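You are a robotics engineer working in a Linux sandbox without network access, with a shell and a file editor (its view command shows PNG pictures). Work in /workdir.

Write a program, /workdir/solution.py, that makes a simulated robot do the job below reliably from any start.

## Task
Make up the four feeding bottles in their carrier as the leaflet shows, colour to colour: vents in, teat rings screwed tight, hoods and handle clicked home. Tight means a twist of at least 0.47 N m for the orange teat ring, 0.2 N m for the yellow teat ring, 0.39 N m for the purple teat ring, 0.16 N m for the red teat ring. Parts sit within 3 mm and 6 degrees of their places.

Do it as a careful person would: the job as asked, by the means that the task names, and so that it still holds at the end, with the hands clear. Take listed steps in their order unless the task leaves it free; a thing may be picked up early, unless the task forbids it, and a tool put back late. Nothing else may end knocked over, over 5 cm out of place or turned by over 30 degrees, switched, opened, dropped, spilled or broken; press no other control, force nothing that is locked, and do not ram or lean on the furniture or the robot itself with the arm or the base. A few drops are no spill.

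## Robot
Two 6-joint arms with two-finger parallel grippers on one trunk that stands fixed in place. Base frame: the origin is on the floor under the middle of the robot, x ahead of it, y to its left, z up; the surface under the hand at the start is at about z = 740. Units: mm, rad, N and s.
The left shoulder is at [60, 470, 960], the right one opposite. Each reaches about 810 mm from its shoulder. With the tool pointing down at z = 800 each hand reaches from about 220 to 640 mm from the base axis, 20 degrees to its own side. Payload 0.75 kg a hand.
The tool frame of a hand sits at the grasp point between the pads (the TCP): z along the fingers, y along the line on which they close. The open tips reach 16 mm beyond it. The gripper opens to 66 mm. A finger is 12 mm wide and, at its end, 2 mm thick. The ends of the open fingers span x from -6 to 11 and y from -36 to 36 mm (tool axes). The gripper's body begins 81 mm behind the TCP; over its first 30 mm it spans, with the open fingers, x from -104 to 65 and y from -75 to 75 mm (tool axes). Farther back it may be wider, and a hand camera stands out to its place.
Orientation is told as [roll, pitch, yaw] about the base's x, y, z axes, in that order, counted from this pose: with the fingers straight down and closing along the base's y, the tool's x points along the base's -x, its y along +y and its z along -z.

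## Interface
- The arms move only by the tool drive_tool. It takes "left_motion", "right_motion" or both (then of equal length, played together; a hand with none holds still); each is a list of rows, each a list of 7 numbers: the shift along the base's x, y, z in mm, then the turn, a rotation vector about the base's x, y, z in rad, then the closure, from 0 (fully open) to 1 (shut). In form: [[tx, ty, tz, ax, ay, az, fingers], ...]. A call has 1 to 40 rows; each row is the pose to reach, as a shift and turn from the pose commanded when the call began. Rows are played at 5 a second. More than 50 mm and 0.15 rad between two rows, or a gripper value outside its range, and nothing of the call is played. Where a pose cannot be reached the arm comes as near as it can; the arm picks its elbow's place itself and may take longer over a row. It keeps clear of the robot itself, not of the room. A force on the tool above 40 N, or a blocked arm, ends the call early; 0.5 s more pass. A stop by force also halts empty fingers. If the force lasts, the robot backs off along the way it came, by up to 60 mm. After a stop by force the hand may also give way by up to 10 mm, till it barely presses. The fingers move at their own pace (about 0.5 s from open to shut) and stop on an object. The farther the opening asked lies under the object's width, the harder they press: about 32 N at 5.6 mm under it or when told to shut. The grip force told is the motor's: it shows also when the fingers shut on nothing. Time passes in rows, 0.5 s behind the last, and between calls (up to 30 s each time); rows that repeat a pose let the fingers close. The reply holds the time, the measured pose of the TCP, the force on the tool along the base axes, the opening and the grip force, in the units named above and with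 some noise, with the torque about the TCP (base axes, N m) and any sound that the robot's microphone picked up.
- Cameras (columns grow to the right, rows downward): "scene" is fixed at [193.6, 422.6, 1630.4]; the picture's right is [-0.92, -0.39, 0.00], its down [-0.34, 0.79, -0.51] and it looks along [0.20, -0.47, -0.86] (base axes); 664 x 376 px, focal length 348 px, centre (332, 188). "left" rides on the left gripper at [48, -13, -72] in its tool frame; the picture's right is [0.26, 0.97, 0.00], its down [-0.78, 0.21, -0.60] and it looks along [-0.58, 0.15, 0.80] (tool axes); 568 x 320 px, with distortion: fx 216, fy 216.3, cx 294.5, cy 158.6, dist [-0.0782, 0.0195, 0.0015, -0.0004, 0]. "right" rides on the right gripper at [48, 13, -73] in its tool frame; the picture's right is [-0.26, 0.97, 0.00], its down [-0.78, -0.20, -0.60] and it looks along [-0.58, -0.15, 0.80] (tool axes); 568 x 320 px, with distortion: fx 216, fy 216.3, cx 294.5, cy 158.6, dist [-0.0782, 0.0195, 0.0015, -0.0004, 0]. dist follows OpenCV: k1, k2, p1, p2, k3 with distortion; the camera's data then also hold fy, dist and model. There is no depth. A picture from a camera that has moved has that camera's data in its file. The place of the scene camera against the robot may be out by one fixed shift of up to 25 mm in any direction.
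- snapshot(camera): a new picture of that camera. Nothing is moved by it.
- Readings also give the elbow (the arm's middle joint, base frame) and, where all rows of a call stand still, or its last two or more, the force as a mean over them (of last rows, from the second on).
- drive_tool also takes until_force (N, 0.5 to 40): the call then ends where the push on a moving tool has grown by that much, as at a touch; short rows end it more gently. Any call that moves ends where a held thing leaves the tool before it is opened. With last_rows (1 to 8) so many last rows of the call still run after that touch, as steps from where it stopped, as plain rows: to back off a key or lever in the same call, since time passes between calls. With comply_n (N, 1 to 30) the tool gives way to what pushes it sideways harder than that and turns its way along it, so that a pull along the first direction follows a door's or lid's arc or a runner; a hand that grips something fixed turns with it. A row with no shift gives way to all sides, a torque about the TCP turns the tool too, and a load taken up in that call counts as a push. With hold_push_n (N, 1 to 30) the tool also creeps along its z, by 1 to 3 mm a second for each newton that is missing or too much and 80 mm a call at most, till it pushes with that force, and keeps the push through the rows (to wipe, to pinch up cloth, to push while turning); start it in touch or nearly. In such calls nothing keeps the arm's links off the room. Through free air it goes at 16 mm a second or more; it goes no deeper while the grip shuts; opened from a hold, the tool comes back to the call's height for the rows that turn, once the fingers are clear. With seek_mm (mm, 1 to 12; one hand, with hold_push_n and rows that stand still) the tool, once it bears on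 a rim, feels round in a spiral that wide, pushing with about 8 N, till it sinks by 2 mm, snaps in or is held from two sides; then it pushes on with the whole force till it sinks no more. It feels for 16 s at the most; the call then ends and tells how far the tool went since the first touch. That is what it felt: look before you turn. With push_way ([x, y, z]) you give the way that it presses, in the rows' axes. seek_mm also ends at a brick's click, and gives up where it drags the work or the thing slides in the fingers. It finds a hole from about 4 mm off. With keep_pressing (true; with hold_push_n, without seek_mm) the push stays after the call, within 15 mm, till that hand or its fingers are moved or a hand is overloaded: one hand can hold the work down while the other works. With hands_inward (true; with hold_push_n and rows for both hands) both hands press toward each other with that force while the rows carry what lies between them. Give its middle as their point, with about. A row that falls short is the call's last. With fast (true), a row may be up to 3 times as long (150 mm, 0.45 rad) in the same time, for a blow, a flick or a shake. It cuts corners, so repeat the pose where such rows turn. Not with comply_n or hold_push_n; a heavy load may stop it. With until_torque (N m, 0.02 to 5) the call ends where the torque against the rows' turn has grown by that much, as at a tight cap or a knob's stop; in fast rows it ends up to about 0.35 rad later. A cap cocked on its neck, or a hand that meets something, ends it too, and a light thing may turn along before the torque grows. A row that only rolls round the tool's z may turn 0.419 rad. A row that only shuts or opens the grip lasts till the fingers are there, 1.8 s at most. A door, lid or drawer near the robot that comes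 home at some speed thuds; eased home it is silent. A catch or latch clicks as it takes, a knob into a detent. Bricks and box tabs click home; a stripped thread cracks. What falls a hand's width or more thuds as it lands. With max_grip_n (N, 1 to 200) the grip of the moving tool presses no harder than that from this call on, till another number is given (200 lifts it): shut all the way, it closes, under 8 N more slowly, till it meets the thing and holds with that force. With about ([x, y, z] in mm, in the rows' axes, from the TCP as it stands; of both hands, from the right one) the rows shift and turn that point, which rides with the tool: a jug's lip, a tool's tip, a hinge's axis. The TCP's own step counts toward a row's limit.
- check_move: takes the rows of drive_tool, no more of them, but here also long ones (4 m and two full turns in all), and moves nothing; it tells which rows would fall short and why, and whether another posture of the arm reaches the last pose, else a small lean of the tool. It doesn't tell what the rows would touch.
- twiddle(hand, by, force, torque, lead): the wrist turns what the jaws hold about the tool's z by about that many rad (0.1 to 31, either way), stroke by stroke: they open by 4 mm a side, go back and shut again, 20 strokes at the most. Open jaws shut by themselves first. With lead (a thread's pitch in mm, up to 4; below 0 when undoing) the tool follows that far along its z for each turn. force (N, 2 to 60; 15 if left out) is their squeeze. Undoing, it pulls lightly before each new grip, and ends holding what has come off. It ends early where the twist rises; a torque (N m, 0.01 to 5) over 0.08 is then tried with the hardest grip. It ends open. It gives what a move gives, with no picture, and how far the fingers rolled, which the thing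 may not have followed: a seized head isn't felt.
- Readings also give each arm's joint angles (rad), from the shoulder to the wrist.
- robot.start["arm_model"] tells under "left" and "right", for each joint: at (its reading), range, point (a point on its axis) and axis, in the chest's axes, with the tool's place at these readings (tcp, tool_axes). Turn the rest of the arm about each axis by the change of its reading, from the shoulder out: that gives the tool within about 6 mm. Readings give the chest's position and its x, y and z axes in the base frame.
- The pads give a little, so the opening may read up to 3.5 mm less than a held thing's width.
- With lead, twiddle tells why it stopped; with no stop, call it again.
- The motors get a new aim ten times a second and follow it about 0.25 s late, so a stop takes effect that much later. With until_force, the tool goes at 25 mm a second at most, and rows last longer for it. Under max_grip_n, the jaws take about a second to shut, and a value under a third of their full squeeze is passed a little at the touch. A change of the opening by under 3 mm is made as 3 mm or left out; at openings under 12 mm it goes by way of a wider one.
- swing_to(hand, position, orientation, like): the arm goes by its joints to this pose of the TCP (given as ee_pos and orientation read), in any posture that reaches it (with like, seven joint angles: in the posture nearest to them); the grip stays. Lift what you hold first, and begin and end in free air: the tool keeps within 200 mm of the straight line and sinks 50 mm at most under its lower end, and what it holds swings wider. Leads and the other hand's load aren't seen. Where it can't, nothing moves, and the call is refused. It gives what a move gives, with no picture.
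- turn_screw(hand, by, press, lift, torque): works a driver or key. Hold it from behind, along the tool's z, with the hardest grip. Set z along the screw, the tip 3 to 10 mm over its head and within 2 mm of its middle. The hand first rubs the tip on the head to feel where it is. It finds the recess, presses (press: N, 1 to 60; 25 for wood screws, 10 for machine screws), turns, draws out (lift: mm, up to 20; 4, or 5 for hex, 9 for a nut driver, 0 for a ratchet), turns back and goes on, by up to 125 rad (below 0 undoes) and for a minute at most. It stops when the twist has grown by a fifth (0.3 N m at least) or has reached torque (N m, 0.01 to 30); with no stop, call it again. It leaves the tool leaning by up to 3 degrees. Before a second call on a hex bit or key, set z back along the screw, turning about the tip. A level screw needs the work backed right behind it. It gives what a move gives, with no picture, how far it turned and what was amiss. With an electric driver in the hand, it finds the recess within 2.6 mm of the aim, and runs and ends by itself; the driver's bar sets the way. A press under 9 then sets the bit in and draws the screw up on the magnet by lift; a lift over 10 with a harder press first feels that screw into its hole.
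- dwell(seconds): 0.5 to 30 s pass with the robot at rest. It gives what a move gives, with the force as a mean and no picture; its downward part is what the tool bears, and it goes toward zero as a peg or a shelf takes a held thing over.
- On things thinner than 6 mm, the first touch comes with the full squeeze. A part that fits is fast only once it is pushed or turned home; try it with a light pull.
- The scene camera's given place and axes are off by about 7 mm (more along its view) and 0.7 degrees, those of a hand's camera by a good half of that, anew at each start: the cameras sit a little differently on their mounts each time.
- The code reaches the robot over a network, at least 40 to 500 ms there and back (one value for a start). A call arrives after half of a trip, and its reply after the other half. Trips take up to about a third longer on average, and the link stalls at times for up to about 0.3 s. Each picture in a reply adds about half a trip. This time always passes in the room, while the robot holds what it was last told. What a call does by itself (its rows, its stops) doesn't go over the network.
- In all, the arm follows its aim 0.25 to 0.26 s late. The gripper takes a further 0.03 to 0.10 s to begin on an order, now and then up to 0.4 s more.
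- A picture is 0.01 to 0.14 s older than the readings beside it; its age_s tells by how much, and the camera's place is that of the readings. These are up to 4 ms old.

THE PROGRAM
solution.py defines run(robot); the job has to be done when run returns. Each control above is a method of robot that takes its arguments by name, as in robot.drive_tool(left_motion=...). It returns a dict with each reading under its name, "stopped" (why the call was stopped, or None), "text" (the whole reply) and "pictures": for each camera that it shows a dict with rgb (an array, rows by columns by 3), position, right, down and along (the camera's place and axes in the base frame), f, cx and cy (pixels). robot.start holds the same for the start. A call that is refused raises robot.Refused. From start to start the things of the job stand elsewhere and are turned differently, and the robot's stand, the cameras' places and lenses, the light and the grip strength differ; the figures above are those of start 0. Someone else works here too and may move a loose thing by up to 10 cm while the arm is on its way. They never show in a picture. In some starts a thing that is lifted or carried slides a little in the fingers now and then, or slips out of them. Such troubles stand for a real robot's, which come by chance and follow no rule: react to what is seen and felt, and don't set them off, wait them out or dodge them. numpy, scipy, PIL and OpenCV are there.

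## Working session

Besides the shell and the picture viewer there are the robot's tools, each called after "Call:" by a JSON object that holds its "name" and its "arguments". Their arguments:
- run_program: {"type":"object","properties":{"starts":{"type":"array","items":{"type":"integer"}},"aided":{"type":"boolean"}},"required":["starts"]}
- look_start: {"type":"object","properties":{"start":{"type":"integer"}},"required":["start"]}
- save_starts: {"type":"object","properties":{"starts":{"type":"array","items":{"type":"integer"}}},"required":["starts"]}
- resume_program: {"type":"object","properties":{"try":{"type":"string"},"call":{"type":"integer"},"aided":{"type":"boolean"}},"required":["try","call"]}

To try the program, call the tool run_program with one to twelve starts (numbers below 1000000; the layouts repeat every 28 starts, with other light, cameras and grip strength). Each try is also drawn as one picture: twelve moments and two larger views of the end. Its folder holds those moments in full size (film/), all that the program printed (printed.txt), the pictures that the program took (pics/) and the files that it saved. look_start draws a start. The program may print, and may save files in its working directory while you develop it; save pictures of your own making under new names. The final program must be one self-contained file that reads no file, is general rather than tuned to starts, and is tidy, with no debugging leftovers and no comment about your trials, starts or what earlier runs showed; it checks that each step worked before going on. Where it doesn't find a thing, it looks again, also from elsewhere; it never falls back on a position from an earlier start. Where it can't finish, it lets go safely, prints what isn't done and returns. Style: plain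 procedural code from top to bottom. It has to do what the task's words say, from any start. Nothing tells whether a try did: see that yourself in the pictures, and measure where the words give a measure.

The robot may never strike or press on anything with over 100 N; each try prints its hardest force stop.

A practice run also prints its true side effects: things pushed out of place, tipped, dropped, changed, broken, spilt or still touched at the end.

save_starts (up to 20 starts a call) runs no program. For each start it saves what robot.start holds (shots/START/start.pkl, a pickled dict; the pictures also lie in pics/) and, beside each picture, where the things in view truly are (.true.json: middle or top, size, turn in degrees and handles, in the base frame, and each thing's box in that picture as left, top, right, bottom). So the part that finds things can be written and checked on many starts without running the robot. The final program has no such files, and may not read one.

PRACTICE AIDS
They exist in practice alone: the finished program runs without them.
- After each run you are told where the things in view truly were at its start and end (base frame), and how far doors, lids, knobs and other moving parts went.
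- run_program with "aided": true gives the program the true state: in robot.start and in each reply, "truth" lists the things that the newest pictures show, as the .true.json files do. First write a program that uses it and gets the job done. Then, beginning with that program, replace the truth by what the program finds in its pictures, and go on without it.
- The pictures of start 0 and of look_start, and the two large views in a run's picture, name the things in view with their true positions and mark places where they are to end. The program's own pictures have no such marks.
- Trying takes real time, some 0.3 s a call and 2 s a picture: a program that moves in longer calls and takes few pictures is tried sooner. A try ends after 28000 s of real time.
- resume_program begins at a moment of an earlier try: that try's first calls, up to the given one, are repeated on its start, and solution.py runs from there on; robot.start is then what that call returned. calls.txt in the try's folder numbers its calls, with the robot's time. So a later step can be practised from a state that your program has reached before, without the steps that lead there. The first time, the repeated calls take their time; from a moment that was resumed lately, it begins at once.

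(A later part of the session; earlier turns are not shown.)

```bash
cd /workdir/dev; cat p3_vision.py
```

```text
# ---------------------------------------------------------------- pictures

STRIDE = 2
WOOD = np.array([0.6, 0.482, 0.348])
# Outline of the open finger nearer to the camera and of the farther one: (x, distance from the pad, z) in tool axes.
FINGER_LINES = ([(14.04, 14.27, -12), (8.41, 1.98, 16.33), (8.41, 0.31, 16.33), (-1.56, 0.31, 16.33), (-18.35, 4.9, -30)],
                [(13.94, 13.41, -12), (8.35, 0.86, 16.17), (8.35, -0.77, 16.17), (-1.46, -0.77, 16.17), (-18.53, 4.14, -30)])
FINGER_HULL = np.array([(8.6, 2, 16.4), (8.6, 0, 16.4), (-1.8, 0, 16.4), (-1.8, 2, 16.4), (14, 14, -12), (14, 0, -12),
                        (20, 21, -28), (23, 5, -45), (24, 27, -45), (-24, 5, -45), (-24, 27, -45), (22, 30, -62), (-24, 30, -62)])


def project(view, Y):
    """Pixels of points that are given in the camera's axes."""
    k1, k2, p1, p2 = view['dist'][:4]
    z = np.maximum(Y[..., 2], 1.0)
    x, y = Y[..., 0] / z, Y[..., 1] / z
    r2 = np.minimum(x * x + y * y, 4.0)
    g = 1 + k1 * r2 + k2 * r2 * r2
    return np.stack([view['f'] * (x * g + 2 * p1 * x * y + p2 * (r2 + 2 * x * x)) + view['cx'],
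                     view['fy'] * (y * g + p1 * (r2 + 2 * y * y) + 2 * p2 * x * y) + view['cy']], -1)


def rays(view, uv):
    k1, k2, p1, p2 = view['dist'][:4]
    x = xd = (uv[..., 0] - view['cx']) / view['f']
    y = yd = (uv[..., 1] - view['cy']) / view['fy']
    for _ in range(7):
        r2 = x * x + y * y
        g = 1 + k1 * r2 + k2 * r2 * r2
        x, y = (xd - 2 * p1 * x * y - p2 * (r2 + 2 * x * x)) / g, (yd - p1 * (r2 + 2 * y * y) - 2 * p2 * x * y) / g
    d = np.stack([x, y, np.ones_like(x)], -1)
    return d / np.linalg.norm(d, axis=-1, keepdims=True)


def camera(view):
    return true_camera(view['hand'], view['q'])


def pixels(view, X):
    return project(view, apply(inverse(camera(view)), X))


def on_level(view, uv, z):
    C = camera(view)
    d = C[:3, :3] @ rays(view, np.asarray(uv, float))
    return C[:3, 3] + d * (z - C[2, 3]) / min(d[2], -0.05)


def balanced(hand, rgb):
    """The picture with colour cast and brightness set by the wooden top."""
    image = rgb.astype(np.float32) / 255
    h, s, v = cv2.split(cv2.cvtColor(cv2.GaussianBlur(image, (0, 0), 1.0), cv2.COLOR_RGB2HSV))
    wood = image[(h > 24) & (h < 42) & (s > 0.25) & (s < 0.56) & (v > 0.2)]
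    if len(wood) > 8000 or 'gain' not in S[hand]:
        tone = np.median(wood / wood[:, :1], 0) * np.median(wood[:, 0]) if len(wood) else WOOD
        S[hand]['gain'] = (WOOD / tone).astype(np.float32)
    return image * S[hand]['gain']


def shade_maps(image):
    """For each shade, how well each pixel shows it; and the black pixels, which belong to the robot."""
    h, s, v = cv2.split(cv2.cvtColor(cv2.GaussianBlur(image, (0, 0), 0.6), cv2.COLOR_RGB2HSV))
    h = (h + 40) % 360 - 40
    maps = [ramp(h, -25, -15) * ramp(h, 17, 11) * ramp(s, 0.25, 0.4),
            ramp(h, 11, 17) * ramp(h, 40, 34) * ramp(s + 0.018 * (32 - np.minimum(h, 32)), 0.5, 0.6),
            ramp(h, 39, 45) * ramp(h, 80, 68) * ramp(s, 0.32, 0.48),
            ramp(h, 222, 238) * ramp(h, 315, 295) * ramp(s, 0.17, 0.3),
            ramp(h, 186, 194) * ramp(h, 222, 214) * ramp(s, 0.4, 0.55),
            ramp(s, 0.2, 0.12) * ramp(v, 0.3, 0.4),
            ramp(h, 110, 130) * ramp(h, 195, 182) * ramp(s, 0.12, 0.2)]
    return np.array(maps, np.float32) * ramp(v, 0.1, 0.16), (v < 0.12) | ((v < 0.25) & (s < 0.22))


def finger_mask(view):
    mask = np.zeros(view['image'].shape[:2], np.uint8)
    to_camera = inverse(nudged(S[view['hand']]['mount'], S[view['hand']]['error'][12:18]))
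    for side in (-1, 1):
        Y = apply(to_camera, (FINGER_HULL + (0, view['opening'] / 2, 0)) * (1, side, 1))
        hull = cv2.convexHull((Y[:, :2] / np.maximum(Y[:, 2:], 4)).astype(np.float32))[:, 0]
        rim = np.concatenate([np.linspace(a, b, 24) for a, b in zip(hull, np.roll(hull, -1, 0))])
        cv2.fillPoly(mask, [np.int32(np.round(project(view, np.c_[rim, np.ones(len(rim))] * 100)))], 1)
    return cv2.dilate(mask, np.ones((3, 3), np.uint8)) > 0


def shrink(image):
    return cv2.blur(image.astype(np.float32), (3, 3))[::STRIDE, ::STRIDE]


def make_view(hand, picture):
    arm = S[hand]
    view = {key: picture[key] for key in ('f', 'fy', 'cx', 'cy', 'dist')}
    arm['q'] = backward(hand, picture_pose(picture) @ inverse(arm['mount']), arm['q'][4])
    view.update(hand=hand, q=arm['q'], opening=arm['opening'], image=balanced(hand, picture['rgb']))
    view['maps'], black = shade_maps(view['image'])
    view['hidden'] = (black | finger_mask(view)).astype(np.float32)
    view['small'] = np.array([shrink(m) for m in view['maps']])
    view['open'] = (shrink(view['hidden']) < 0.3).astype(np.float32)
    if 'rays' not in arm:
        rows, columns = np.mgrid[:black.shape[0]:STRIDE, :black.shape[1]:STRIDE]
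        arm['rays'] = rays(view, np.dstack([columns, rows]).astype(float))
    return view


# ---------------------------------------------------------------- what a picture should show

def bodies_of(some):
    return [(thing, part, where(thing) @ part['place']) for thing in some for part in thing['pieces']]


def cast(bodies, origin, directions):
    """For each ray: the distance to the first body that it meets, the shade there, and that body's number."""
    depth = np.full(len(directions), 1e9)
    shade, owner = np.full((2, len(directions)), -1)
    for number, (_, part, T) in enumerate(bodies):
        profile = part['profile']
        low, high = profile[:, 1].min(), profile[:, 1].max()
        w = apply(T, (0, 0, (low + high) / 2)) - origin
        along = directions @ w
        near = np.nonzero((w @ w - along * np.abs(along)) < profile[:, 0].max() ** 2 + (high - low) ** 2 / 4 + 1)[0]
        if not len(near):
            continue
        o, d = (origin - T[:3, 3]) @ T[:3, :3], directions[near] @ T[:3, :3]
        r0, z0 = profile[:-1, :1], profile[:-1, 1:]
        dr, dz = np.diff(profile, axis=0).T[:, :, None]
        dz = np.where(np.abs(dz) < 0.02, 0.02, dz)
        slope = dr / dz
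        radius = r0 + slope * (o[2] - z0)
        a = d[:, 0] ** 2 + d[:, 1] ** 2 - (slope * d[:, 2]) ** 2 + 1e-12
        b = o[0] * d[:, 0] + o[1] * d[:, 1] - radius * slope * d[:, 2]
        square = b * b - a * (o[0] ** 2 + o[1] ** 2 - radius ** 2)
        t = (np.array([-1, 1])[:, None, None] * np.sqrt(np.maximum(square, 0)) - b) / a
        share = (o[2] + t * d[:, 2] - z0) / dz
        t = np.where((square > 0) & (share >= 0) & (share <= 1) & (t > 0), t, 1e9).min(0)
        first = t.min(0) < depth[near]
        depth[near[first]] = t.min(0)[first]
        shade[near[first]] = part['shades'][t.argmin(0)[first]]
        owner[near[first]] = number
    return depth, shade, owner


def outline_points(part, eye, focal):
    """Points and tangents along the corners and the flanks of a piece, as seen from eye in the piece's axes."""
    profile = part['profile']
    scale = focal / norm(eye - (0, 0, profile[:, 1].mean())) / 3.0
    distance, azimuth = np.hypot(eye[0], eye[1]) + 1e-9, np.arctan2(eye[1], eye[0])
    points, tangents = [np.zeros((0, 3))], [np.zeros((0, 3))]
    for r, z in profile[list(part['sharp'])]:
        if r > 1:
            n = int(np.clip(2 * np.pi * r * scale, 12, 90))
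            a = azimuth + (np.arange(n) + 0.5) * 2 * np.pi / n
            points.append(np.c_[r * np.cos(a), r * np.sin(a), np.full(n, z)])
            tangents.append(np.c_[-np.sin(a), np.cos(a), np.zeros(n)])
    for k in range(len(profile) - 1):
        (r, z), (dr, dz) = profile[k], profile[k + 1] - profile[k]
        if k in part['sharp'] and k + 1 in part['sharp'] and abs(dz) > 0.1:
            cosine = (r + dr / dz * (eye[2] - z)) / distance
            if abs(cosine) < 1:
                n = int(max(1, np.hypot(dr, dz) * scale * distance / norm(eye)))
                for side in (-1, 1):
                    out = heading(azimuth + side * np.arccos(cosine))
                    points.append(out * r + UP * z + (np.arange(n)[:, None] + 0.5) / n * (out * dr + UP * dz))
                    tangents.append(np.tile(unit(out * dr + UP * dz), (n, 1)))
    return np.concatenate(points), np.concatenate(tangents)


def sample(image, uv, outside=0.0):
    return map_coordinates(image, [uv[..., 1], uv[..., 0]], order=1, cval=outside)


def expected_edges(view, wanted):
    """For each wanted thing: the points of its outline that should be seen, with outward normals and inner shades."""
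    C = camera(view)
    to_camera = inverse(C)
    bodies = bodies_of(S['things'])
    found = []
    for number, (thing, part, T) in enumerate(bodies):
        if not among(thing, wanted):
            continue
        points, tangents = outline_points(part, apply(inverse(T), C[:3, 3]), view['f'])
        Y = apply(to_camera @ T, points)
        uv = project(view, Y)
        along = project(view, apply(to_camera @ T, points + 0.01 * tangents)) - uv
        normal = along[:, ::-1] * (1, -1) / (np.linalg.norm(along, axis=1, keepdims=True) + 1e-12)
        keep = (Y[:, 2] > 0.4 * np.linalg.norm(Y, axis=1)) & (sample(view['hidden'], uv, 1.0) < 0.5)
        found.append(np.c_[apply(part['place'], points), uv, normal, np.linalg.norm(Y, axis=1), np.full(len(Y), number)][keep])
    found = np.concatenate(found + [np.zeros((0, 9))])
    points, uv, normal, distance, number = found[:, :3], found[:, 3:5], found[:, 5:7], found[:, 7], found[:, 8].astype(int)
    probes = np.concatenate([uv + step * normal for step in (0.15, -0.15, 1.8, -1.8)])
    depth, shade, owner = (a.reshape(4, -1) for a in cast(bodies, C[:3, 3], rays(view, probes) @ C[:3, :3].T))
    own = (owner[:2] == number) & (shade[:2] < SHADES.index('green')) & (np.abs(depth[:2] - distance) < 6)
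    keep = (own[0] != own[1]) & (shade[0] != shade[1]) & (shade[0] == shade[2]) & (shade[1] == shade[3])
    keep &= depth[:2].min(0) > distance - 6
    normal = np.where(own[0][:, None], -normal, normal)
    inner = np.where(own[0], shade[0], shade[1])
    edges = []
    for thing in wanted:
        mine = keep & np.isin(number, [k for k, body in enumerate(bodies) if body[0] is thing])
        if mine.sum() >= 4:
            edges.append((thing, points[mine], normal[mine], inner[mine]))
    return edges


def find_edges(view, uv, normal, inner, reach):
    """Searches along the normals for the pixel where the inner shade ends; also tells which were found and open to view."""
    steps = np.arange(-reach - 3, reach + 3.01, 0.5)
    line = uv[:, None] + steps[None, :, None] * normal[:, None]
    colour = np.stack([sample(view['image'][..., k], line) for k in range(3)], -1)
    shade = map_coordinates(view['maps'], [np.repeat(inner[:, None], len(steps), 1), line[..., 1], line[..., 0]], order=1)
    hidden = sample(view['hidden'], line, 1.0)
    k, row = np.arange(6, len(steps) - 6), np.arange(len(uv))
    step = colour[:, k - 1] - colour[:, k + 1]
    score = np.linalg.norm(step - 0.6 * step.mean(-1, keepdims=True), axis=-1) * np.exp(-0.5 * (steps[k] / reach) ** 2)
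    score *= np.maximum(shade[:, k - 3] + shade[:, k - 4] - shade[:, k + 3] - shade[:, k + 5], 0) / 2
    best = k[score.argmax(1)]
    inside, outside = colour[row, best - 3], colour[row, best + 3]
    axis = inside - outside - 0.6 * (inside - outside).mean(-1, keepdims=True)
    share = np.stack([((colour[row, best + j] - outside) * axis).sum(-1) for j in range(-3, 4)], 1)
    share = np.clip(share / (((inside - outside) * axis).sum(-1, keepdims=True) + 1e-9), 0, 1)
    offset = steps[best] - 1.75 + 0.5 * share.sum(1)
    free = np.max([hidden[row, best + j] for j in (-4, 0, 4, 6)], 0) < 0.3
    return uv + offset[:, None] * normal, free & (score.max(1) > 0.008), free


def match_mask(view, mask, shade, reach, ignore=None):
    """Slides a predicted patch over the picture. Gives the best overlap, its shift in pixels and the share in view."""
    pad = int(reach / STRIDE) + 1
    rim = 3
    hull = np.zeros((np.ptp(rows) + 2 * rim + 1, np.ptp(columns) + 2 * rim + 1), np.uint8)
    inside = np.zeros(hull.shape, np.float32)
    inside[rows - rows.min() + rim, columns - columns.min() + rim] = 1
    cv2.fillConvexPoly(hull, cv2.convexHull(np.argwhere(inside)[:, ::-1].astype(np.int32)), 1)
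    around = cv2.dilate(hull, cv2.getStructuringElement(cv2.MORPH_ELLIPSE, (2 * rim + 1,) * 2)) - inside
    if ignore is not None:
        around *= 1 - np.pad(ignore, rim)[rows.min():rows.max() + 2 * rim + 1, columns.min():columns.max() + 2 * rim + 1]
    window = np.s_[rows.min():rows.max() + 2 * (rim + pad) + 1, columns.min():columns.max() + 2 * (rim + pad) + 1]
    visible = np.pad(view['open'], rim + pad)[window]
    shown = np.pad(view['small'][shade], rim + pad)[window] * visible
    hit, spill, area = (cv2.matchTemplate(a, b.astype(np.float32), cv2.TM_CCORR)
                        for a, b in ((shown, inside), (shown, around), (visible, inside)))
    score = hit / (area + spill + 0.05 * len(rows) + 2)
    away = np.hypot(*np.mgrid[-pad:pad + 1, -pad:pad + 1]) / pad
    row, column = np.unravel_index((score - 0.05 * away ** 2).argmax(), score.shape)
    return score[row, column], np.array([column - pad, row - pad]) * float(STRIDE), area[row, column] / len(rows)


# ---------------------------------------------------------------- the filter

def normal_rows(view, C, X, normal, origin):
    """How far points move along their normals in the picture for a twist of their thing about origin."""
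    Y = apply(inverse(C), X)
    uv = project(view, Y)
    slope = np.stack([((project(view, Y + step) - uv) * normal).sum(1) / 0.01 for step in np.eye(3) * 0.01], 1) @ C[:3, :3].T
    return uv, np.c_[slope, np.cross(X - origin, slope) * CRAD]


def relative_jacobian(thing, C, camera_jacobian):
    return thing_jacobian(thing) - lever(where(thing)[:3, 3] - C[:3, 3]) @ camera_jacobian


def correct(view, sights, saved, change, spread, floor):
    """One robust step of the filter. A sight is (thing, points in its axes, normals, pixels where they were found)."""
    P = S['P']
    floor = np.diag(np.square([floor] * 3 + [2 * floor] * 3))
    camera_jacobian = arm_jacobian(true_camera, view['hand'], view['q'])
    links = [relative_jacobian(sight[0], camera(view), camera_jacobian) for sight in sights]
    for width in (3 * spread, 1.5 * spread, spread):
        C = camera(view)
        H, g = np.zeros(P.shape), np.zeros(len(P))
        for (thing, points, normal, found), link in zip(sights, links):
            T = where(thing)
            uv, J = normal_rows(view, C, apply(T, points), normal, T[:3, 3])
            residual = ((uv - found) * normal).sum(1)
            weight = 1 / (spread ** 2 + residual ** 2 * (spread / width) ** 2)
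            information = J.T @ (J * weight[:, None])
            cap = np.linalg.inv(np.eye(6) + information @ floor)
            H += link.T @ cap @ information @ link
            g += link.T @ cap @ J.T @ (weight * residual)
        posterior = np.linalg.solve(np.eye(len(P)) + P @ H, P)
        change = posterior @ (H @ change - g)
        set_state(saved, change)
    return change, (posterior + posterior.T) / 2


def render(view, bodies):
    """On the small grid: the points that the rays meet, the shades there and the numbers of the bodies."""
    C, grid = camera(view), S[view['hand']]['rays']
    directions = grid.reshape(-1, 3) @ C[:3, :3].T
    depth, shades, owner = cast(bodies, C[:3, 3], directions)
    return (C[:3, 3] + directions * depth[:, None]).reshape(grid.shape), shades.reshape(grid.shape[:2]), owner.reshape(grid.shape[:2])


def coarse_sights(view, wanted):
    """Finds each piece's patch of colour near where it is expected; marks the things that should be in plain view."""
    C = camera(view)
    bodies = bodies_of(S['things'])
    points, shades, owner = render(view, bodies)
    camera_jacobian = arm_jacobian(true_camera, view['hand'], view['q'])
    sights = []
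    for number, (thing, part, T) in enumerate(bodies):
        shade = part['shades'].min()
        mask = (owner == number) & (shades == shade)
        area = (mask * view['open']).sum()
        if not among(thing, wanted) or shade > SHADES.index('blue') or area < 12:
            continue
        X = points[mask].mean(0)
        uv, J = normal_rows(view, C, np.array([X, X]), np.eye(2), where(thing)[:3, 3])
        J = J @ relative_jacobian(thing, C, camera_jacobian)
        reach = np.clip(3 * np.sqrt(np.linalg.eigvalsh(J @ S['P'] @ J.T).max()), 6, 90)
        others = cv2.dilate(((shades == shade) & (owner != number)).astype(np.uint8), np.ones((3, 3), np.uint8))
        score, shift, share = match_mask(view, mask, shade, reach, others)
        if score > 0.35 and share > 0.3:
            sights.append((thing, apply(inverse(where(thing)), [X, X]), np.eye(2), uv + shift))
        central = angle(X - C[:3, 3], C[:3, 2]) < 0.85 and sample(1 - view['hidden'], uv[:1])[0] > 0.5
        central &= thing['on'] is not None or unit(X - C[:3, 3])[2] < -0.3
        thing['shown'] |= central and area > max(30, 0.5 * mask.sum())
    return sights


def forget_posture(view):
    """What was learnt about the arm's error near its last posture fades as the arm moves."""
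    arm = S[view['hand']]
    kept = 0.0 if arm['looked'] is None else 0.95 * np.exp(-norm(view['q'] - arm['looked']) / 0.6)
    local = slice(ARM_STATE[view['hand']].start + 18, ARM_STATE[view['hand']].stop)
    arm['error'][18:] *= kept
    S['P'][local, :] *= kept
    S['P'][:, local] *= kept
    S['P'][local, local] += np.diag(ARM_SIGMA[18:] ** 2) * (1 - kept ** 2)
    arm['looked'] = view['q']


def absorb(view, wanted):
    """Fits things to a picture. A thing's support is then the share of its open outline that was found."""
    for thing in wanted:
        thing['support'], thing['shown'] = 0.0, False
    saved, change, posterior = save_state(), np.zeros(len(S['P'])), S['P']
    coarse = coarse_sights(view, wanted)
    if not coarse:
        return
    change, _ = correct(view, coarse, saved, change, 3.0, 1.0)
    wanted = [t for t in wanted if any(sight[0] is t for sight in coarse)]
    for reach in (7, 4, 3, 2):
        if reach in (7, 3):
            edges = expected_edges(view, wanted)
        sights = []
        for thing, points, normal, inner in edges:
            uv = pixels(view, apply(where(thing), points))
            found, good, free = find_edges(view, uv, normal, inner, reach)
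            close = good & (np.linalg.norm(found - uv, axis=1) < 1.0)
            thing['support'] = close.sum() / (free.sum() + 3)
            if good.sum() >= 4 and (reach > 3 or thing['support'] > 0.3):
                sights.append((thing, points[good], normal[good], found[good]))
        change, posterior = correct(view, sights, saved, change, 0.3 * reach, 0.25)
    S['P'] = posterior


def calibrate_mount(view):
    """Finds where the camera truly sits on the hand from the outline of the open fingers."""
    arm = S[view['hand']]
    points, tangents = [], []
    for side in (-1, 1):
        line = np.array(FINGER_LINES[0 if side * arm['mount'][1, 3] > 0 else 1]) + (0, view['opening'] / 2, 0)
        line = line * (1, side, 1)
        for k, shares in ((0, np.linspace(0, 0.9, 14)), (2, np.linspace(0.25, 0.75, 4)), (3, np.linspace(0.08, 1, 16))):
            points.append(line[k] + shares[:, None] * (line[k + 1] - line[k]))
            tangents.append(np.tile(-side * unit(line[k + 1] - line[k]), (len(shares), 1)))
    points, tangents = np.concatenate(points), np.concatenate(tangents)
    bright = cv2.GaussianBlur(view['image'].max(-1), (0, 0), 0.6)
    state = slice(ARM_STATE[view['hand']].start + 12, ARM_STATE[view['hand']].start + 18)
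    P, before, change = S['P'], save_state(), np.zeros(len(S['P']))
    for reach in (22, 16, 10, 6, 4, 2, 2):
        C = nudged(arm['mount'], arm['error'][12:18])
        uv = project(view, apply(inverse(C), points))
        along = project(view, apply(inverse(C), points + 0.01 * tangents)) - uv
        normal = along[:, ::-1] * (1, -1) / np.linalg.norm(along, axis=1, keepdims=True)
        steps = np.arange(-reach - 3, reach + 3.01, 0.5)
        line = sample(bright, uv[:, None] + steps[None, :, None] * normal[:, None])
        k, row = np.arange(6, len(steps) - 6), np.arange(len(uv))
        score = (line[:, k + 1] - line[:, k - 1]) / (0.06 + line[:, k - 4]) * np.exp(-0.5 * (steps[k] / reach) ** 2)
        best = k[score.argmax(1)]
        dark, light = line[row, best - 4], line[row, best + 5]
        share = np.stack([(light - line[row, best + j]) / (light - dark + 1e-6) for j in range(-4, 6)], 1)
        offset = steps[best] - 2.25 + 0.5 * np.clip(share, 0, 1).sum(1)
        weight = (light - dark > 0.1) / (0.1 * reach ** 2 + offset ** 2)
        J = np.zeros((len(uv), len(P)))
        J[:, state] = -normal_rows(view, C, points, normal, C[:3, 3])[1]
        H = J.T @ (J * weight[:, None])
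        posterior = np.linalg.solve(np.eye(len(P)) + P @ H, P)
        change = posterior @ (H @ change + J.T @ (weight * offset))
        set_state(before, change)
    if np.mean((light - dark > 0.1) & (np.abs(offset) < 0.7)) < 0.6:
        set_state(before, 0 * change)
        return False
    S['P'] = (posterior + posterior.T) / 2
    return True
```

```bash
cd /workdir/dev; cat p4_find.py p5_plan.py
```

```text
# ---------------------------------------------------------------- finding things

# How a thing can come to rest: the tilt of its axis and the height of its foot over the floor.
RESTS = {'socket': [(0, 0)], 'bottle': [(0, 0), (1.571, 24.8)], 'vent': [(0, 0), (1.39, 5)], 'ring': [(0, 0), (1.85, 23)],
         'hood': [(0, 0), (3.142, 48), (1.65, 22.5)], 'handle': [(0, 0), (1.571, 8)]}
IN_HAND = np.array([2.0, 0.4, 2.0, 0.6, 2.5, 0.6])


def upright(thing):
    return where(thing)[2, 2] > 0.95


def doubt(thing, xy):
    """How unsure the pose of a loose thing is when its place is known to xy."""
    if thing['kind'] == 'handle' or not upright(thing):
        tilt = 1.5 if upright(thing) else 6.0
        return np.array([xy, xy, tilt / 2, tilt, tilt, min(xy, 15) + 3])
    return standing(xy, xy * 0.6 if thing['kind'] == 'carrier' else 0.0)


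def refit(view, thing, pose, sigma):
    """Tries a new pose for a thing, which is kept if the picture bears it out."""
    saved, P, on, supports = save_state(), S['P'].copy(), thing['on'], [(t['support'], t['shown']) for t in S['things']]
    put(thing, on if on in HANDS else None, pose, np.zeros(6))
    loosen(thing, sigma if np.ndim(sigma) else doubt(thing, sigma))
    absorb(view, family(thing))
    if max(t['support'] for t in family(thing)) > 0.55:
        thing['lost'] = False
        return True
    S['P'], thing['on'] = P, on
    set_state(saved, np.zeros(len(P)))
    for t, (support, shown) in zip(S['things'], supports):
        t['support'], t['shown'] = support, shown
    return False


def best_rest(view, blob, kind, colour, shade, anyhow):
    """The pose at which a kind of thing best explains a patch of colour, and how well."""
    pieces = shape(kind, colour)
    tinted = pieces[0]['profile'][np.nonzero(pieces[0]['shades'] == shade)[0][:, None] + (0, 1)].reshape(-1, 2)
    middle = apply(pieces[0]['place'], (0, 0, np.average(tinted[:, 1], weights=tinted[:, 0] + 1)))
    centre = np.argwhere(blob).mean(0)[::-1] * STRIDE
    reach = 4 + 0.25 * STRIDE * np.ptp(np.argwhere(blob), axis=0).max()
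    best = (0.0, None)
    for tilt, height in RESTS[kind][:None if anyhow or kind == 'vent' else 1]:
        for yaw in np.arange(0, 6.28, 0.262) if 0 < tilt < 3 else np.arange(0, 3.14, 0.262) if kind == 'handle' else [0.0]:
            R = rot_z(yaw) @ rot_y(tilt)
            level, uv = floor_under(on_level(view, centre, TRAY + 20)) + height + R[2] @ middle, centre
            for _ in range(3):
                pose = frame(on_level(view, uv, level) - R @ middle, R)
                mask = render(view, [(None, part, pose @ part['place']) for part in pieces])[1] == shade
                if not 0.3 < (mask * view['open']).sum() / blob.sum() < 3:
                    break
                score, shift, share = match_mask(view, mask, shade, reach)
                uv = uv + shift
                if share > 0.6 and score > best[0]:
                    best = (score, frame(on_level(view, uv, level) - R @ middle, R))
                if norm(shift) < 5 or score < 0.4:
                    break
    return best


def on_a_tray(view, point):
    if 'trays' not in view:
        view['trays'] = np.zeros(view['open'].shape, np.uint8)
        green = cv2.morphologyEx(np.uint8(view['small'][SHADES.index('green')] > 0.5), cv2.MORPH_CLOSE, np.ones((5, 5), np.uint8))
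        for contour in cv2.findContours(green, cv2.RETR_EXTERNAL, cv2.CHAIN_APPROX_SIMPLE)[0]:
            if cv2.contourArea(contour) > 400:
                cv2.fillConvexPoly(view['trays'], cv2.convexHull(contour), 1)
    return sample(view['trays'].astype(np.float32), pixels(view, point[None]) / STRIDE)[0] > 0.3


def wanted_kinds(colour):
    """The kinds of thing of a colour whose place isn't known."""
    counts = {'vent': 4, 'handle': 1} if colour is None else {'bottle': 1, 'ring': 1, 'hood': 1}
    kinds = [kind for kind, n in counts.items() if sum(not t['lost'] for t in things(kind, colour)) < n]
    return kinds + ['socket'] * (colour is not None and all(t['lost'] for t in things('carrier')))


def carrier_pose(sockets):
    """The pose of the carrier that fits at least three of the sockets found."""
    best = (2, None)
    for colour, a in sockets:
        for other, b in sockets:
            if other != colour:
                d, e = b - a, np.subtract(SOCKETS[other], SOCKETS[colour])
                R = rot_z(np.arctan2(d[1], d[0]) - np.arctan2(e[1], e[0]))
                pose = frame(np.r_[((a + b) / 2)[:2] - R[:2, :2] @ (SOCKETS[colour] + e / 2), TABLE], R)
                best = max(best, (len({c for c, p in sockets if norm(apply(pose, (*SOCKETS[c], 0)) - p) < 14}), pose), key=lambda o: o[0])
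    return best[1]


def enter(view, kind, colour, pose):
    """Takes up a thing that was found, as a new one or as the lost one."""
    lost = [t for t in things(kind, colour) if t['lost']]
    if lost:
        return refit(view, min(lost, key=lambda t: norm(where(t)[:3, 3] - pose[:3, 3])), pose, 12.0)
    thing = add_thing(kind, colour, pose, np.zeros(6))
    if not refit(view, thing, pose, 12.0 if 'desk' in S else 40.0):
        drop_thing(thing)


def discover(view):
    """Looks for missing things among the patches of colour that nothing explains."""
    if not any(wanted_kinds(colour) for colour in COLOURS + (None,)):
        return
    bodies = bodies_of([t for t in S['things'] if not t['lost']])
    shades = render(view, bodies)[1]
    sockets = []
    for shade, colour in enumerate(COLOURS + (None,)):
        explained = cv2.dilate(np.uint8(shades == shade), np.ones((5, 5), np.uint8))
        count, labels = cv2.connectedComponents(np.uint8(view['small'][shade] * view['open'] > 0.5) * (1 - explained))
        found = []
        for blob in (labels == k for k in range(1, count) if wanted_kinds(colour)):
            spot = on_level(view, np.argwhere(blob).mean(0)[::-1] * STRIDE, TRAY + 30)
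            if blob.sum() >= 14 and 150 < spot[0] < 900 and abs(spot[1]) < 750:
                fits = [(*best_rest(view, blob, kind, colour, shade, 'desk' in S), kind) for kind in wanted_kinds(colour)]
                found.append(max(fits, key=lambda fit: fit[0]))
        for score, pose, kind in sorted((fit for fit in found if fit[0] > 0.5), key=lambda fit: -fit[0]):
            if kind == 'socket':
                sockets.append((colour, pose[:3, 3]))
            elif kind in wanted_kinds(colour):
                foot = apply(pose, (0, 0, 50 * (kind == 'vent')))
                if apply(inverse(S['desk']), foot)[0] < 230 if 'desk' in S else on_a_tray(view, foot):
                    enter(view, kind, colour, pose)
    pose = carrier_pose(sockets)
    if pose is not None:
        enter(view, 'carrier', None, pose)


def look(hand):
    """Takes a picture with a hand's camera and brings all that it shows up to date."""
    view = make_view(hand, S['robot'].snapshot(camera=hand)['pictures'][hand])
    forget_posture(view)
    if S[hand]['mounted'] < 2 and view['opening'] > 63:
        S[hand]['mounted'] += calibrate_mount(view)
    for thing in S['things']:
        if thing['on'] is None or thing['on'] in HANDS:
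            loosen(thing, 0.03 * doubt(thing, 5) if thing['on'] is None else 0.15 * IN_HAND)
    absorb(view, S['things'])
    for thing in S['things'][:]:
        support = max(t['support'] for t in family(thing))
        if support > 0.5:
            thing['lost'] = False
        elif thing['shown'] and support < 0.3 and thing['on'] is None:
            thing['lost'] = not (refit(view, thing, where(thing), 5.0) or refit(view, thing, where(thing), 35.0))
        elif thing['shown'] and support < 0.3 and thing['on'] in HANDS:
            any(refit(view, thing, where(thing), scale * IN_HAND) for scale in (2, 6))
    discover(view)
    return view


# ---------------------------------------------------------------- room to move

# Balls (x, y, z, radius) in the tool's axes; a finger's y counts from its pad.
FINGER = np.array([(0, 1.2, 14.5, 2), (6.5, 1.2, 14.5, 2), (-1.5, 2.5, 8, 3), (7, 2.5, 8, 3), (-2.5, 4.5, 0, 4.8), (7, 4.5, 0, 4.8),
                   (-4.5, 7.5, -10, 7), (8, 7.5, -10, 7), (-7, 11, -22, 9), (10, 11, -22, 9), (-11, 15, -36, 11), (13, 15, -36, 11),
                   (-13, 16, -52, 13), (14, 16, -52, 13)])
PALM = np.array([(x, y, -87, 20) for x in (-8, 8) for y in range(-60, 61, 24)]
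                + [(x, y, z, 17) for x, z in ((-96.5, -110.8), (-78.3, -119.2)) for y in (-10, 10)]
                + [(-52, 0, -120, 16), (-18, 0, -118, 27), (5, 0, -120, 27), (0, 0, -155, 31), (0, 0, -185, 33), (0, 0, -205, 34)])
LENS = np.array([(53, 15, -81, 15), (35, 10, -87, 10)])
LEVERS = np.array([450, 450, 400, 150, 200, 110])
AZIMUTHS = np.radians(np.arange(0, 360, 5))
BACK = 60.0


def solids_of(some):
    rows = [np.zeros((0, 9))]
    for thing in some:
        T = where(thing)
        rows.append(np.c_[apply(T, thing['bulk'][:, :3]), thing['bulk'][:, 3:6] @ T[:3, :3].T, thing['bulk'][:, 6:]])
    return np.concatenate(rows)


def lining(thing, pose):
    """Balls that line a thing and its riders at a pose."""
    balls = []
    for row in solids_of(family(thing)):
        axes, r = swing(UP, row[3:6]), min(row[6], 8.0)
        around = [heading(a) * (row[6] - r) for a in np.arange(0, 6.28, 0.785 if row[6] > 10 else 7)]
        along = np.linspace(-1, 1, 2 + int(row[7] / 12)) * max(row[7] - 0.7 * r, 0)
        X = np.array([row[:3] + axes @ (out + UP * z) for out in around for z in along])
        balls.append(np.c_[apply(pose @ inverse(where(thing)), X), np.full(len(X), r)])
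    return np.concatenate(balls)


def load_balls(hand):
    """The balls of what a hand holds, in the tool's axes."""
    return lining(held_by(hand), held_by(hand)['pose']) if held_by(hand) else np.zeros((0, 4))


def arm_balls(hand, q, opening, load=np.zeros((0, 4))):
    """The balls of the fingers, the hand, its load and the forearm for a list of postures."""
    fingers = FINGER + np.broadcast_to(opening, len(q))[:, None, None] * np.array([0, 0.5, 0, 0])
    rigid = np.concatenate([PALM, LENS * (1, np.sign(S[hand]['mount'][1, 3]), 1, 1), load])
    balls = np.concatenate([fingers, fingers * (1, -1, 1, 1), np.broadcast_to(rigid, (len(q), *rigid.shape))], 1)
    T = true_tool(hand, q)
    balls[..., :3] = balls[..., :3] @ T[:, :3, :3].transpose(0, 2, 1) + T[:, None, :3, 3]
    elbow, wrist, _ = links(hand, q)
    forearm = wrist[:, None] + np.linspace(0.13, 1, 7)[:, None] * (elbow - wrist)[:, None]
    return np.concatenate([balls, np.concatenate([forearm, np.full((len(q), 7, 1), 35.0)], 2)], 1)


def arm_solids(hand, more=None):
    """The room that an arm takes up now and, with some to spare, in more postures."""
    balls = arm_balls(hand, S[hand]['q'][None], S[hand]['opening'])[0]
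    if more is not None:
        balls = np.concatenate([balls, *arm_balls(hand, np.array(more), OPEN) + (0, 0, 0, 25)])
    return np.c_[balls[:, :3], np.tile((0, 0, 1, 0, 0), (len(balls), 1)), balls[:, 3]]


def solids_but(thing=None):
    return solids_of([t for t in S['things'] if thing is None or not among(t, family(thing))])


def gaps(balls, solids):
    """The gap between each ball and the nearest solid."""
    X, r, gap = balls[:, :3], balls[:, 3], np.full(len(balls), 30.0)
    reach = np.hypot(solids[:, 6], solids[:, 7]) + solids[:, 8] + 30
    for row, size in zip(solids, reach):
        near = np.nonzero(np.abs(X[:, 1] - row[1]) < size + r)[0]
        near = near[np.abs(X[near] - row[:3]).max(1) < size + r[near]]
        if len(near):
            d = X[near] - row[:3]
            along = d @ row[3:6]
            a, b = np.sqrt(np.maximum((d * d).sum(1) - along ** 2, 0)) - row[6], np.abs(along) - row[7]
            distance = np.hypot(np.maximum(a, 0), np.maximum(b, 0)) + np.minimum(np.maximum(a, b), 0) - row[8] - r[near]
            gap[near] = np.minimum(gap[near], distance)
    return gap


def clearance(hand, q, opening, solids, load=np.zeros((0, 4))):
    """For each posture: the least gap to the solids, the table, the leaflet, what may lie beside the work, and the robot's plate."""
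    balls = arm_balls(hand, q, opening, load).reshape(-1, 4)
    X = balls[:, :3]
    if 'desk' in S:
        x, y, z = apply(inverse(S['desk']), X).T
        sides = apply(inverse(S['desk']), [t['pose'][:3, 3] for t in S['things'] if t['on'] is None] + [tool(hand)[:3, 3]])[:, 1]
        beside = np.minimum(max(480, sides.max() + 140) - y, y - min(-480, sides.min() - 140))
        room = np.minimum.reduce([X[:, 2] - floor_under(X), 0.85 * (170 + 0.6 * z - x), np.maximum.reduce([beside, z - 110, -200 - x])])
    else:
        room = X[:, 2] - TRAY - 200
    room = np.minimum(room, np.maximum(X[:, 0] - 205, X[:, 2] - 818))
    return np.minimum(room - balls[:, 3], gaps(balls, solids)).reshape(len(q), -1).min(1)


def strain(q):
    """How awkward a posture is; infinite where it leaves no room for corrections."""
    _, shoulder, elbow, forearm, wrist, roll = np.moveaxis(q, -1, 0)
    good = (shoulder < 1.15) & (elbow > 0.55) & (elbow < 2.85) & (np.abs(forearm) < 2.6) & (np.abs(roll) < 2.8)
    good &= (wrist > -1.7) & (wrist < 2.08) & (np.abs(wrist) > 0.25)
    return np.where(good, 2 * ramp(elbow, 0.9, 0.5) + ramp(np.abs(wrist), 0.6, 0.2) + 0.15 * forearm ** 2 + 0.05 * roll ** 2, np.inf)


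def postures(hand, lines):
    """For lines of tool poses: the joint angles along each on the better side of the wrist, and the strain."""
    q = np.array([joints_for(hand, lines, side) for side in (1, -1)])
    cost = np.where(np.abs(q - q[:, :, :1]).max((2, 3)) < 0.9, strain(q).max(2), np.inf)
    return q[cost.argmin(0), np.arange(len(lines))], cost.min(0)


def backed(T, by):
    return shifted(T, -by * T[..., :3, 2])


def lift_for(thing, pose):
    """How far a thing at this pose has to rise to be free of what it stands in."""
    if pose[2, 2] < 0.9:
        return 45.0
    rows = solids_but(thing)
    around = (np.abs(rows[:, 5]) > 0.9) & (np.linalg.norm(rows[:, :2] - pose[:2, 3], axis=1) < rows[:, 6] + 3)
    return max([25.0, *(rows[around, 2] + rows[around, 7] - pose[2, 3] + 12)])


def rate(hand, thing, pose, tools, wide, width):
    """The cost of taking or leaving a thing at a pose, for each tool pose (in its axes), and the postures of its lines."""
    T, lift = pose @ tools, lift_for(thing, pose)
    lines = np.stack([backed(T, BACK * k / 3) for k in range(4)] + [shifted(T, UP * lift * k / 3) for k in (1, 2, 3)], 1)
    q, cost = postures(hand, lines)
    wide, width = np.broadcast_to(wide, len(T)), np.broadcast_to(width, len(T))
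    actual = thing['on'], thing['pose']
    thing['on'], thing['pose'] = None, pose
    with_it, without = solids_but(), solids_but(thing)
    thing['on'], thing['pose'] = actual
    gap = np.full(len(T), 30.0)
    for k in range(7):
        good = np.nonzero(np.isfinite(cost) & (gap > -3))[0]
        if len(good):
            here = clearance(hand, q[good, k], wide[good] if k < 4 else width[good], with_it if k < 4 else without)
            gap[good] = np.minimum(gap[good], here)
    return np.where(gap > -3, cost + 8 * np.exp(-np.maximum(gap, 0) / 3) + 20 * ramp(gap, 0.5, -3), np.inf), q


def legs(a, b):
    """Postures from a to b, such that no other joint moves while the wrist passes its straight position."""
    if a[4] * b[4] > 0:
        return [b]
    middle = a + (b - a) * a[4] / (a[4] - b[4])
    return [np.r_[middle[:4], np.copysign(0.25, q[4]), middle[5]] for q in (a, b)] + [b]


def route(hand, goal):
    """Postures through which the arm gets to the goal without touching anything; None if there are none."""
    start, held = S[hand]['q'], held_by(hand)
    solids, load = np.concatenate([solids_but(held), arm_solids(OTHER[hand])]), load_balls(hand)
    opening = S[hand]['opening'] if held else max(S[hand]['opening'], OPEN * (1 - S[hand]['closure']))
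    ends = np.array([start, goal])
    given = clearance(hand, ends, opening, solids, load) - 1.5
    axis = held['pose'][:3, 2] if held else UP
    level = min(true_tool(hand, ends)[:, 2, :3] @ axis) - 0.45 if held and held['kind'] == 'bottle' else -2
    nodes = [start, goal]
    for q in ends:
        T = true_tool(hand, q)
        inward = unit((S[hand]['shoulder'] - T[:3, 3]) * (1, 1, 0))
        for rise, back in ((50, 0), (100, 0), (170, 0), (80, 50), (170, 80), (260, 120)):
            nodes.append(joints_for(hand, shifted(T, UP * rise + inward * back), q[4]))
    nodes += [joints_for(hand, grasp_pose(S[hand]['shoulder'] + 330 * heading(S[hand]['sign'] * q[0]) + UP * 130, S[hand]['sign'] * q[0], 0.3), 1)
              for q in ends]
    nodes = nodes[:2] + [q for q in nodes[2:] if np.isfinite(strain(q))]

    def is_free(a, b, margin):
        stops = [a] + legs(a, b)
        q = np.concatenate([np.linspace(a, b, 2 + int(norm((b - a) * LEVERS) / 18)) for a, b in zip(stops, stops[1:])])
        need = np.minimum(margin, (given + 0.2 * np.linalg.norm((q[:, None] - ends) * LEVERS, axis=2)).min(1))
        return (clearance(hand, q, opening, solids, load) >= need).all() and (true_tool(hand, q)[:, 2, :3] @ axis >= level).all()

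    def scattered(n):
        """Postures somewhere above the straight way, with a bottle held upright, and others near those known."""
        noise = random.normal(0, 0.3, (2, n, 6)) * (0.5, 0.5, 0.7, 1.5, 1, 2)
        q = start + random.random((n, 1)) * (goal - start) + noise[0]
        T = shifted(true_tool(hand, q), UP * random.uniform(0, 200, (n, 1)))
        if level > 0:
            T[:, :3, :3] = [swing(R @ axis, UP) @ R for R in T[:, :3, :3]]
        q = random.permutation(np.r_[joints_for(hand, T, q[:, 4]), np.array(nodes)[random.integers(len(nodes), size=n)] + noise[1]])
        return q[np.isfinite(strain(q)) & (true_tool(hand, q)[:, 2, :3] @ axis >= level)]

    random = np.random.default_rng(0)
    for margin, extra in ((20, 0), (18, 25), (10, 30), (4, 10)):
        more = scattered(80)
        nodes += list(more[clearance(hand, more, opening, solids, load) > margin][:extra])
        wrists = np.array(nodes)[:, 4]
        lengths = np.linalg.norm((np.array(nodes)[:, None] - nodes) * LEVERS, axis=2) + 60 + 200 * (np.outer(wrists, wrists) < 0)
        checked = set()
        for _ in range(90):
            distance, before = dijkstra(lengths, indices=1, return_predecessors=True)
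            if not np.isfinite(distance[0]):
                break
            path = [0]
            while path[-1] != 1:
                path.append(before[path[-1]])
            for a, b in zip(path, path[1:]):
                if (a, b) not in checked and not is_free(nodes[a], nodes[b], margin):
                    lengths[a, b] = lengths[b, a] = np.inf
                    break
                checked.add((a, b))
            else:
                return [q for a, b in zip(path, path[1:]) for q in legs(nodes[a], nodes[b])]
    return None


def tool_axes(azimuth, tilt, flip=0):
    """The fingers close level; they point down and, by tilt, toward the azimuth. The camera is behind unless flipped."""
    return rot_z(azimuth) @ rot_y(-np.asarray(tilt)) @ DOWN_TOOL @ rot_z(np.pi * np.asarray(flip))


def grasp_pose(point, azimuth, tilt):
    return frame(point, tool_axes(azimuth, tilt))


def viewpoint(hand, target, distance, direction, others=None):
    """A posture from which the camera has the target in the open part of its picture, about along the direction."""
    azimuth, tilt, flip = (a.ravel() for a in np.meshgrid(AZIMUTHS[::3], np.radians(np.arange(-30, 81, 10)), (0, 1)))
    R, mount = tool_axes(azimuth, tilt, flip), S[hand]['mount']
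    ray = mount[:3, :3] @ unit((0, -0.36, 1))
    solids = np.concatenate([solids_but(held_by(hand)), arm_solids(OTHER[hand], others)])
    for scale in (1, 1.25, 1.55):
        q, cost = postures(hand, frame(target - R @ (mount[:3, 3] + scale * distance * ray), R)[:, None])
        q = q[:, 0]
        cost = cost + 6 * np.arccos(np.clip(R @ ray @ unit(direction), -1, 1)) + 0.3 * np.abs(q - S[hand]['q']).sum(1)
        order = np.argsort(cost)[:min(60, np.isfinite(cost).sum())]
        free = order[clearance(hand, q[order], OPEN, solids, load_balls(hand)) > 25] if len(order) else order
        if len(free):
            return q[free[0]]
    return None
```

```bash
cd /workdir/dev; cat p6_motion.py p7_survey.py
```

```text
# ---------------------------------------------------------------- moving

STIFFNESS = np.array([43.0, 250.0, 230.0, 40.0, 40.0, 10.0])


def sag(hand, q):
    """How far gravity pulls each joint from its command."""
    upper, fore = np.sin(q[1] + S[hand]['bend']), np.sin(q[1] + q[2])
    out, side, _ = rot_z(-S[hand]['sign'] * q[0]) @ forward(hand, q)[:3, 2]
    return np.array([0, 17.5 * upper + 9.3 * fore + 5.1 * out, 10.4 * fore + 3 * out, 12 * side * fore * S[hand]['sign'], 5 * out, 0]) / 1000


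def slack(hand, q):
    """How far friction lets each joint stand behind its command."""
    return np.array([0.0062, 0.004 + 0.44 * abs(sag(hand, q)[1]), 0.0092, 0.0033, 0.003, 0.0048])


def give(hand, q, force):
    """The lead of the command at which the tool presses with a force."""
    here = forward(hand, q)[:3, 3]
    return np.array([(forward(hand, q + step)[:3, 3] - here) @ force for step in np.eye(6) * 1e-3]) / STIFFNESS


def between(A, B, share):
    return nudged(A, twist(A, B) * share)


def track(hand, waypoints, step):
    """Joint readings, one set for each row, that lead the true tool along straight lines through the waypoints."""
    A, path = tool(hand), [S[hand]['q']]
    for B in waypoints:
        d = twist(A, B)
        n = int(max(1, np.ceil(norm(d[:3]) / step), np.ceil(norm(d[3:]) * CRAD / 0.12)))
        for k in range(1, n + 1):
            path.append(joints_for(hand, between(A, B, k / n), path[-1][4]))
        A = B
    return path[1:]


def aims_for(hand, path):
    """The commands that make the joints follow a path: each leads its joint by the slack."""
    q, aims = S[hand]['q'], []
    lag = np.clip(S[hand]['lag'], -1.6 * slack(hand, q), 1.6 * slack(hand, q))
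    for target in path:
        way = np.where(np.abs(target - q) > 0.0012, np.sign(target - q), 0)
        near = np.abs(target - S[hand]['q']) < 0.012
        lag = np.where(way != 0, way * np.maximum(0.9 * slack(hand, target), way * lag * near), lag)
        q = np.where(way != 0, target, q)
        aims.append(q + lag - sag(hand, q))
    return aims


def command(hand):
    arm = S[hand]
    return arm['q'] + arm['lag'] - sag(hand, arm['q'])


def paced(hand, aims):
    """The aims with as many put between them as the rows' limits ask for."""
    rows = [command(hand)]
    for aim in aims:
        start, n = rows[-1], 1
        while True:
            steps = start + np.linspace(0, 1, n + 1)[:, None] * (aim - start)
            poses = forward(hand, steps)
            d = np.array([twist(A, B) for A, B in zip(poses, poses[1:])])
            only_rolls = np.abs(aim - start)[:5].max() < 1e-6
            if np.linalg.norm(d[:, :3], axis=1).max() < 48 and np.linalg.norm(d[:, 3:], axis=1).max() < (40 if only_rolls else 14.5):
                break
            n += 1
        rows.extend(steps[1:])
    return rows[1:]


def order(control, hand, aim, /, **arguments):
    """Sends a call that leaves a hand's joints commanded to an aim. Tells whether it ran to its end."""
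    commands = {OTHER[hand]: command(OTHER[hand]), hand: aim}
    try:
        reply = take_readings(getattr(S['robot'], control)(**arguments))
    except S['robot'].Refused:
        return False
    S['snapped'] |= any(sound in reply['text'].partition('heard:')[2] for sound in ('snap', 'click'))
    done = not reply['stopped'] and 'out of reach' not in reply['text']
    for h in HANDS:
        holding(h)
        known = h != hand or (done and aim is not None)
        S[h]['lag'] = commands[h] - S[h]['q'] + sag(h, S[h]['q']) if known else np.zeros(6)
    return done


def drive(hand, aims, **options):
    aims = paced(hand, aims)
    for part in (aims[k:k + 40] for k in range(0, len(aims), 40)):
        now = forward(hand, command(hand))
        rows = [[*map(float, twist(now, forward(hand, q)) * np.repeat([1, CRAD], 3)), S[hand]['closure']] for q in part]
        if not order('drive_tool', hand, part[-1], **{hand + '_motion': rows}, **options):
            return False
    return True


def swing_wrist(hand, q):
    aim = q - sag(hand, q)
    T = forward(hand, aim)
    return order('swing_to', hand, aim, hand=hand, position=T[:3, 3].tolist(), like=np.insert(aim, 2, 0).tolist(),
                 orientation=Rotation.from_matrix(T[:3, :3] @ DOWN_TOOL).as_euler('xyz').tolist())


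def follow(hand, path, free=True, **options):
    """Leads the joints through postures. In free air each joint that moved is known to trail by its slack."""
    arm = S[hand]
    last = path[-1] - ([arm['q']] + path)[-2]
    done = drive(hand, aims_for(hand, path + path[-1:]), **options)
    if free and done:
        arm['lag'] += 0.4 * (np.abs(last) > 0.006) * (np.sign(last) * slack(hand, arm['q']) - arm['lag'])
    return done


def move(hand, *waypoints, step=25.0, **options):
    path = track(hand, waypoints, step)
    limits = S[hand]['limits']
    if np.abs(np.diff([S[hand]['q']] + path, axis=0)).max() > 0.7:
        return False
    return follow(hand, [np.clip(q, limits[:, 0] + (0.03, 0.03, 0.25, 0.03, 0.03, 0.03), limits[:, 1] - 0.03) for q in path], **options)


def settle(hand, T, within=0.8, tries=3):
    for _ in range(tries):
        d = twist(tool(hand), T)
        if (norm(d[:3]) < within and norm(d[3:]) < within) or not move(hand, T):
            break


def set_opening(hand, opening):
    """The opening that the fingers take with the next move."""
    S[hand]['closure'] = float(np.clip(1 - opening / OPEN, 0, 1))


def set_grip(hand, opening, **options):
    set_opening(hand, opening)
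    return drive(hand, [command(hand)], **options)


def travel(hand, goal):
    """Takes the arm to a posture on a free way."""
    for _ in range(8):
        path = None if goal is None else route(hand, goal)
        if path is None:
            return False
        start = S[hand]['q']
        while path:
            n = next((k for k, q in enumerate(path) if q[4] * S[hand]['q'][4] < 0), len(path))
            done = follow(hand, [q for q in path[:n] for _ in range(2)][:-1]) if n else swing_wrist(hand, path[0])
            if S['reply']['stopped']:
                return False
            if not done or np.abs(S[hand]['q'] - path[max(n - 1, 0)]).max() > 0.15:
                break
            path = path[max(n, 1):]
        else:
            return True
        if norm(S[hand]['q'] - start) < 0.05:
            break
    return False


def lean_on(hand, q, force, rows=3):
    """Presses with a force on what the tool touches in posture q."""
    start = command(hand)
    aim = q - sag(hand, q) + give(hand, q, force)
    return drive(hand, [start + (aim - start) * min(k / rows, 1) for k in range(1, rows + 3)])


def push_home(hand, T):
    """Presses down ever harder with the tool at this pose, until something is heard to snap in."""
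    q = joints_for(hand, T, S[hand]['q'][4])
    for force in (10, 18, 24, 29, 34, 38):
        if S['snapped'] or not lean_on(hand, q, -force * UP):
            break
    lean_on(hand, q, 0 * UP)
    return S['snapped']


def outward(hand, point):
    d = point - S[hand]['shoulder']
    return np.arctan2(d[1], d[0])


def view_from(hand, target, distance, turn, lean):
    """Looks at a point from a distance; the sight line leans away from the shoulder and is turned about the vertical."""
    direction = heading(outward(hand, target) + turn) * np.sin(lean) - UP * np.cos(lean)
    arrived = travel(hand, viewpoint(hand, np.asarray(target, float), distance, direction))
    if arrived:
        look(hand)
    return arrived


# ---------------------------------------------------------------- getting to know the table

def begin(robot):
    start = robot.start
    S.clear()
    S.update(robot=robot, things=[], snapped=False, frictions=[0.12], P=np.diag(np.tile(ARM_SIGMA, 2) ** 2))
    for hand in HANDS:
        S[hand] = make_arm(start, hand)
        S[hand]['mount'] = inverse(read_pose(start, hand)) @ picture_pose(start['pictures'][hand])
    take_readings(start)


def middle_of(kinds, otherwise):
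    places = [where(t)[:3, 3] for kind in kinds for t in things(kind) if not t['lost']]
    return np.r_[np.mean(places, 0)[:2] if places else otherwise, TRAY + 30]


def missing(kinds):
    return [kind for colour in COLOURS + (None,) for kind in wanted_kinds(colour) if kind in kinds]


def add_tray(side, kinds):
    """Lays a tray under the rows of parts that stand on it."""
    rows = [np.array([where(t)[:3, 3] for t in things(kind)]) for kind in kinds]
    along = np.linalg.svd(np.concatenate([row - row.mean(0) for row in rows]))[2][0]
    R = rot_z(np.arctan2(-along[0] * np.sign(along[1]), abs(along[1])))
    middle = np.mean([row.mean(0) - R[:, 0] * ROWS[kind] for row, kind in zip(rows, kinds)], 0)
    return add_thing('tray', side, frame((*middle[:2], TRAY), R), np.zeros(6))


def survey():
    """Finds the parts, and with them the errors of both arms."""
    groups = {'left': ('bottle', 'vent'), 'right': ('ring', 'hood', 'handle')}
    for sweep in range(4):
        for hand in HANDS[::-1]:
            side = S[hand]['shoulder'][1] / abs(S[hand]['shoulder'][1])
            if sweep and not missing(groups[hand] + ('socket',)):
                continue
            wander = np.random.default_rng(sweep).uniform(-1, 1, 3) * (sweep > 0)
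            for kinds, y, turn, lean in ((groups[hand], 280, 0.0, 0.4), (groups[hand], 280, 0.8, 0.55), (groups[hand], 280, -0.8, 0.3),
                                         (('carrier',), 20, -0.4, 0.5), (('carrier',), 20, 0.5, 0.8), (groups[hand], 280, 0.2, 0.75)):
                target = middle_of(kinds, (450, side * y + 20)) + 60 * wander * (1, 1, 0)
                view_from(hand, target, 360, side * turn + wander[2], lean)
        if not missing(set(RESTS) - {'vent'}):
            break
    else:
        return False
    trays = [where(add_tray('left', ('bottle',))), where(add_tray('right', ('ring', 'hood')))]
    across = trays[0][:3, 3] - trays[1][:3, 3]
    S['desk'] = frame((*where(the('carrier'))[:2, 3], TRAY), rot_z(np.arctan2(-across[0], across[1]) + 0.05))
    return True


def nearer_hand(point):
    return min(HANDS, key=lambda hand: norm(S[hand]['shoulder'] - point))


def rest(hand):
    """Takes a hand up and to its own side."""
    shoulder = S[hand]['shoulder']
    inward = -0.35 * np.sign(shoulder[1])
    return travel(hand, joints_for(hand, grasp_pose(shoulder + 290 * heading(inward) + UP * 110, inward, 0.25), 1))


def search(found, near):
    """Looks round a point and then over the whole table, till found() says that it is enough."""
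    sweep = [apply(S['desk'], (x, y, 20)) for x in (-20, 130, -110) for y in (0, 220, -220, 440, -440)]
    stops = [(near, turn, lean) for turn, lean in ((0, 0.3), (1.0, 0.6), (-1.0, 0.6))]
    stops += [(point, turn, 0.35) for turn in (0, 1.2) for point in sorted(sweep, key=lambda p: norm(p - near))]
    for point, turn, lean in stops:
        if found():
            break
        hand = nearer_hand(point)
        if norm(tool(OTHER[hand])[:3, 3] - point) < 300:
            rest(OTHER[hand])
        view_from(hand, np.r_[point[:2], TRAY + 40], 320, turn, lean)
    return found()
```

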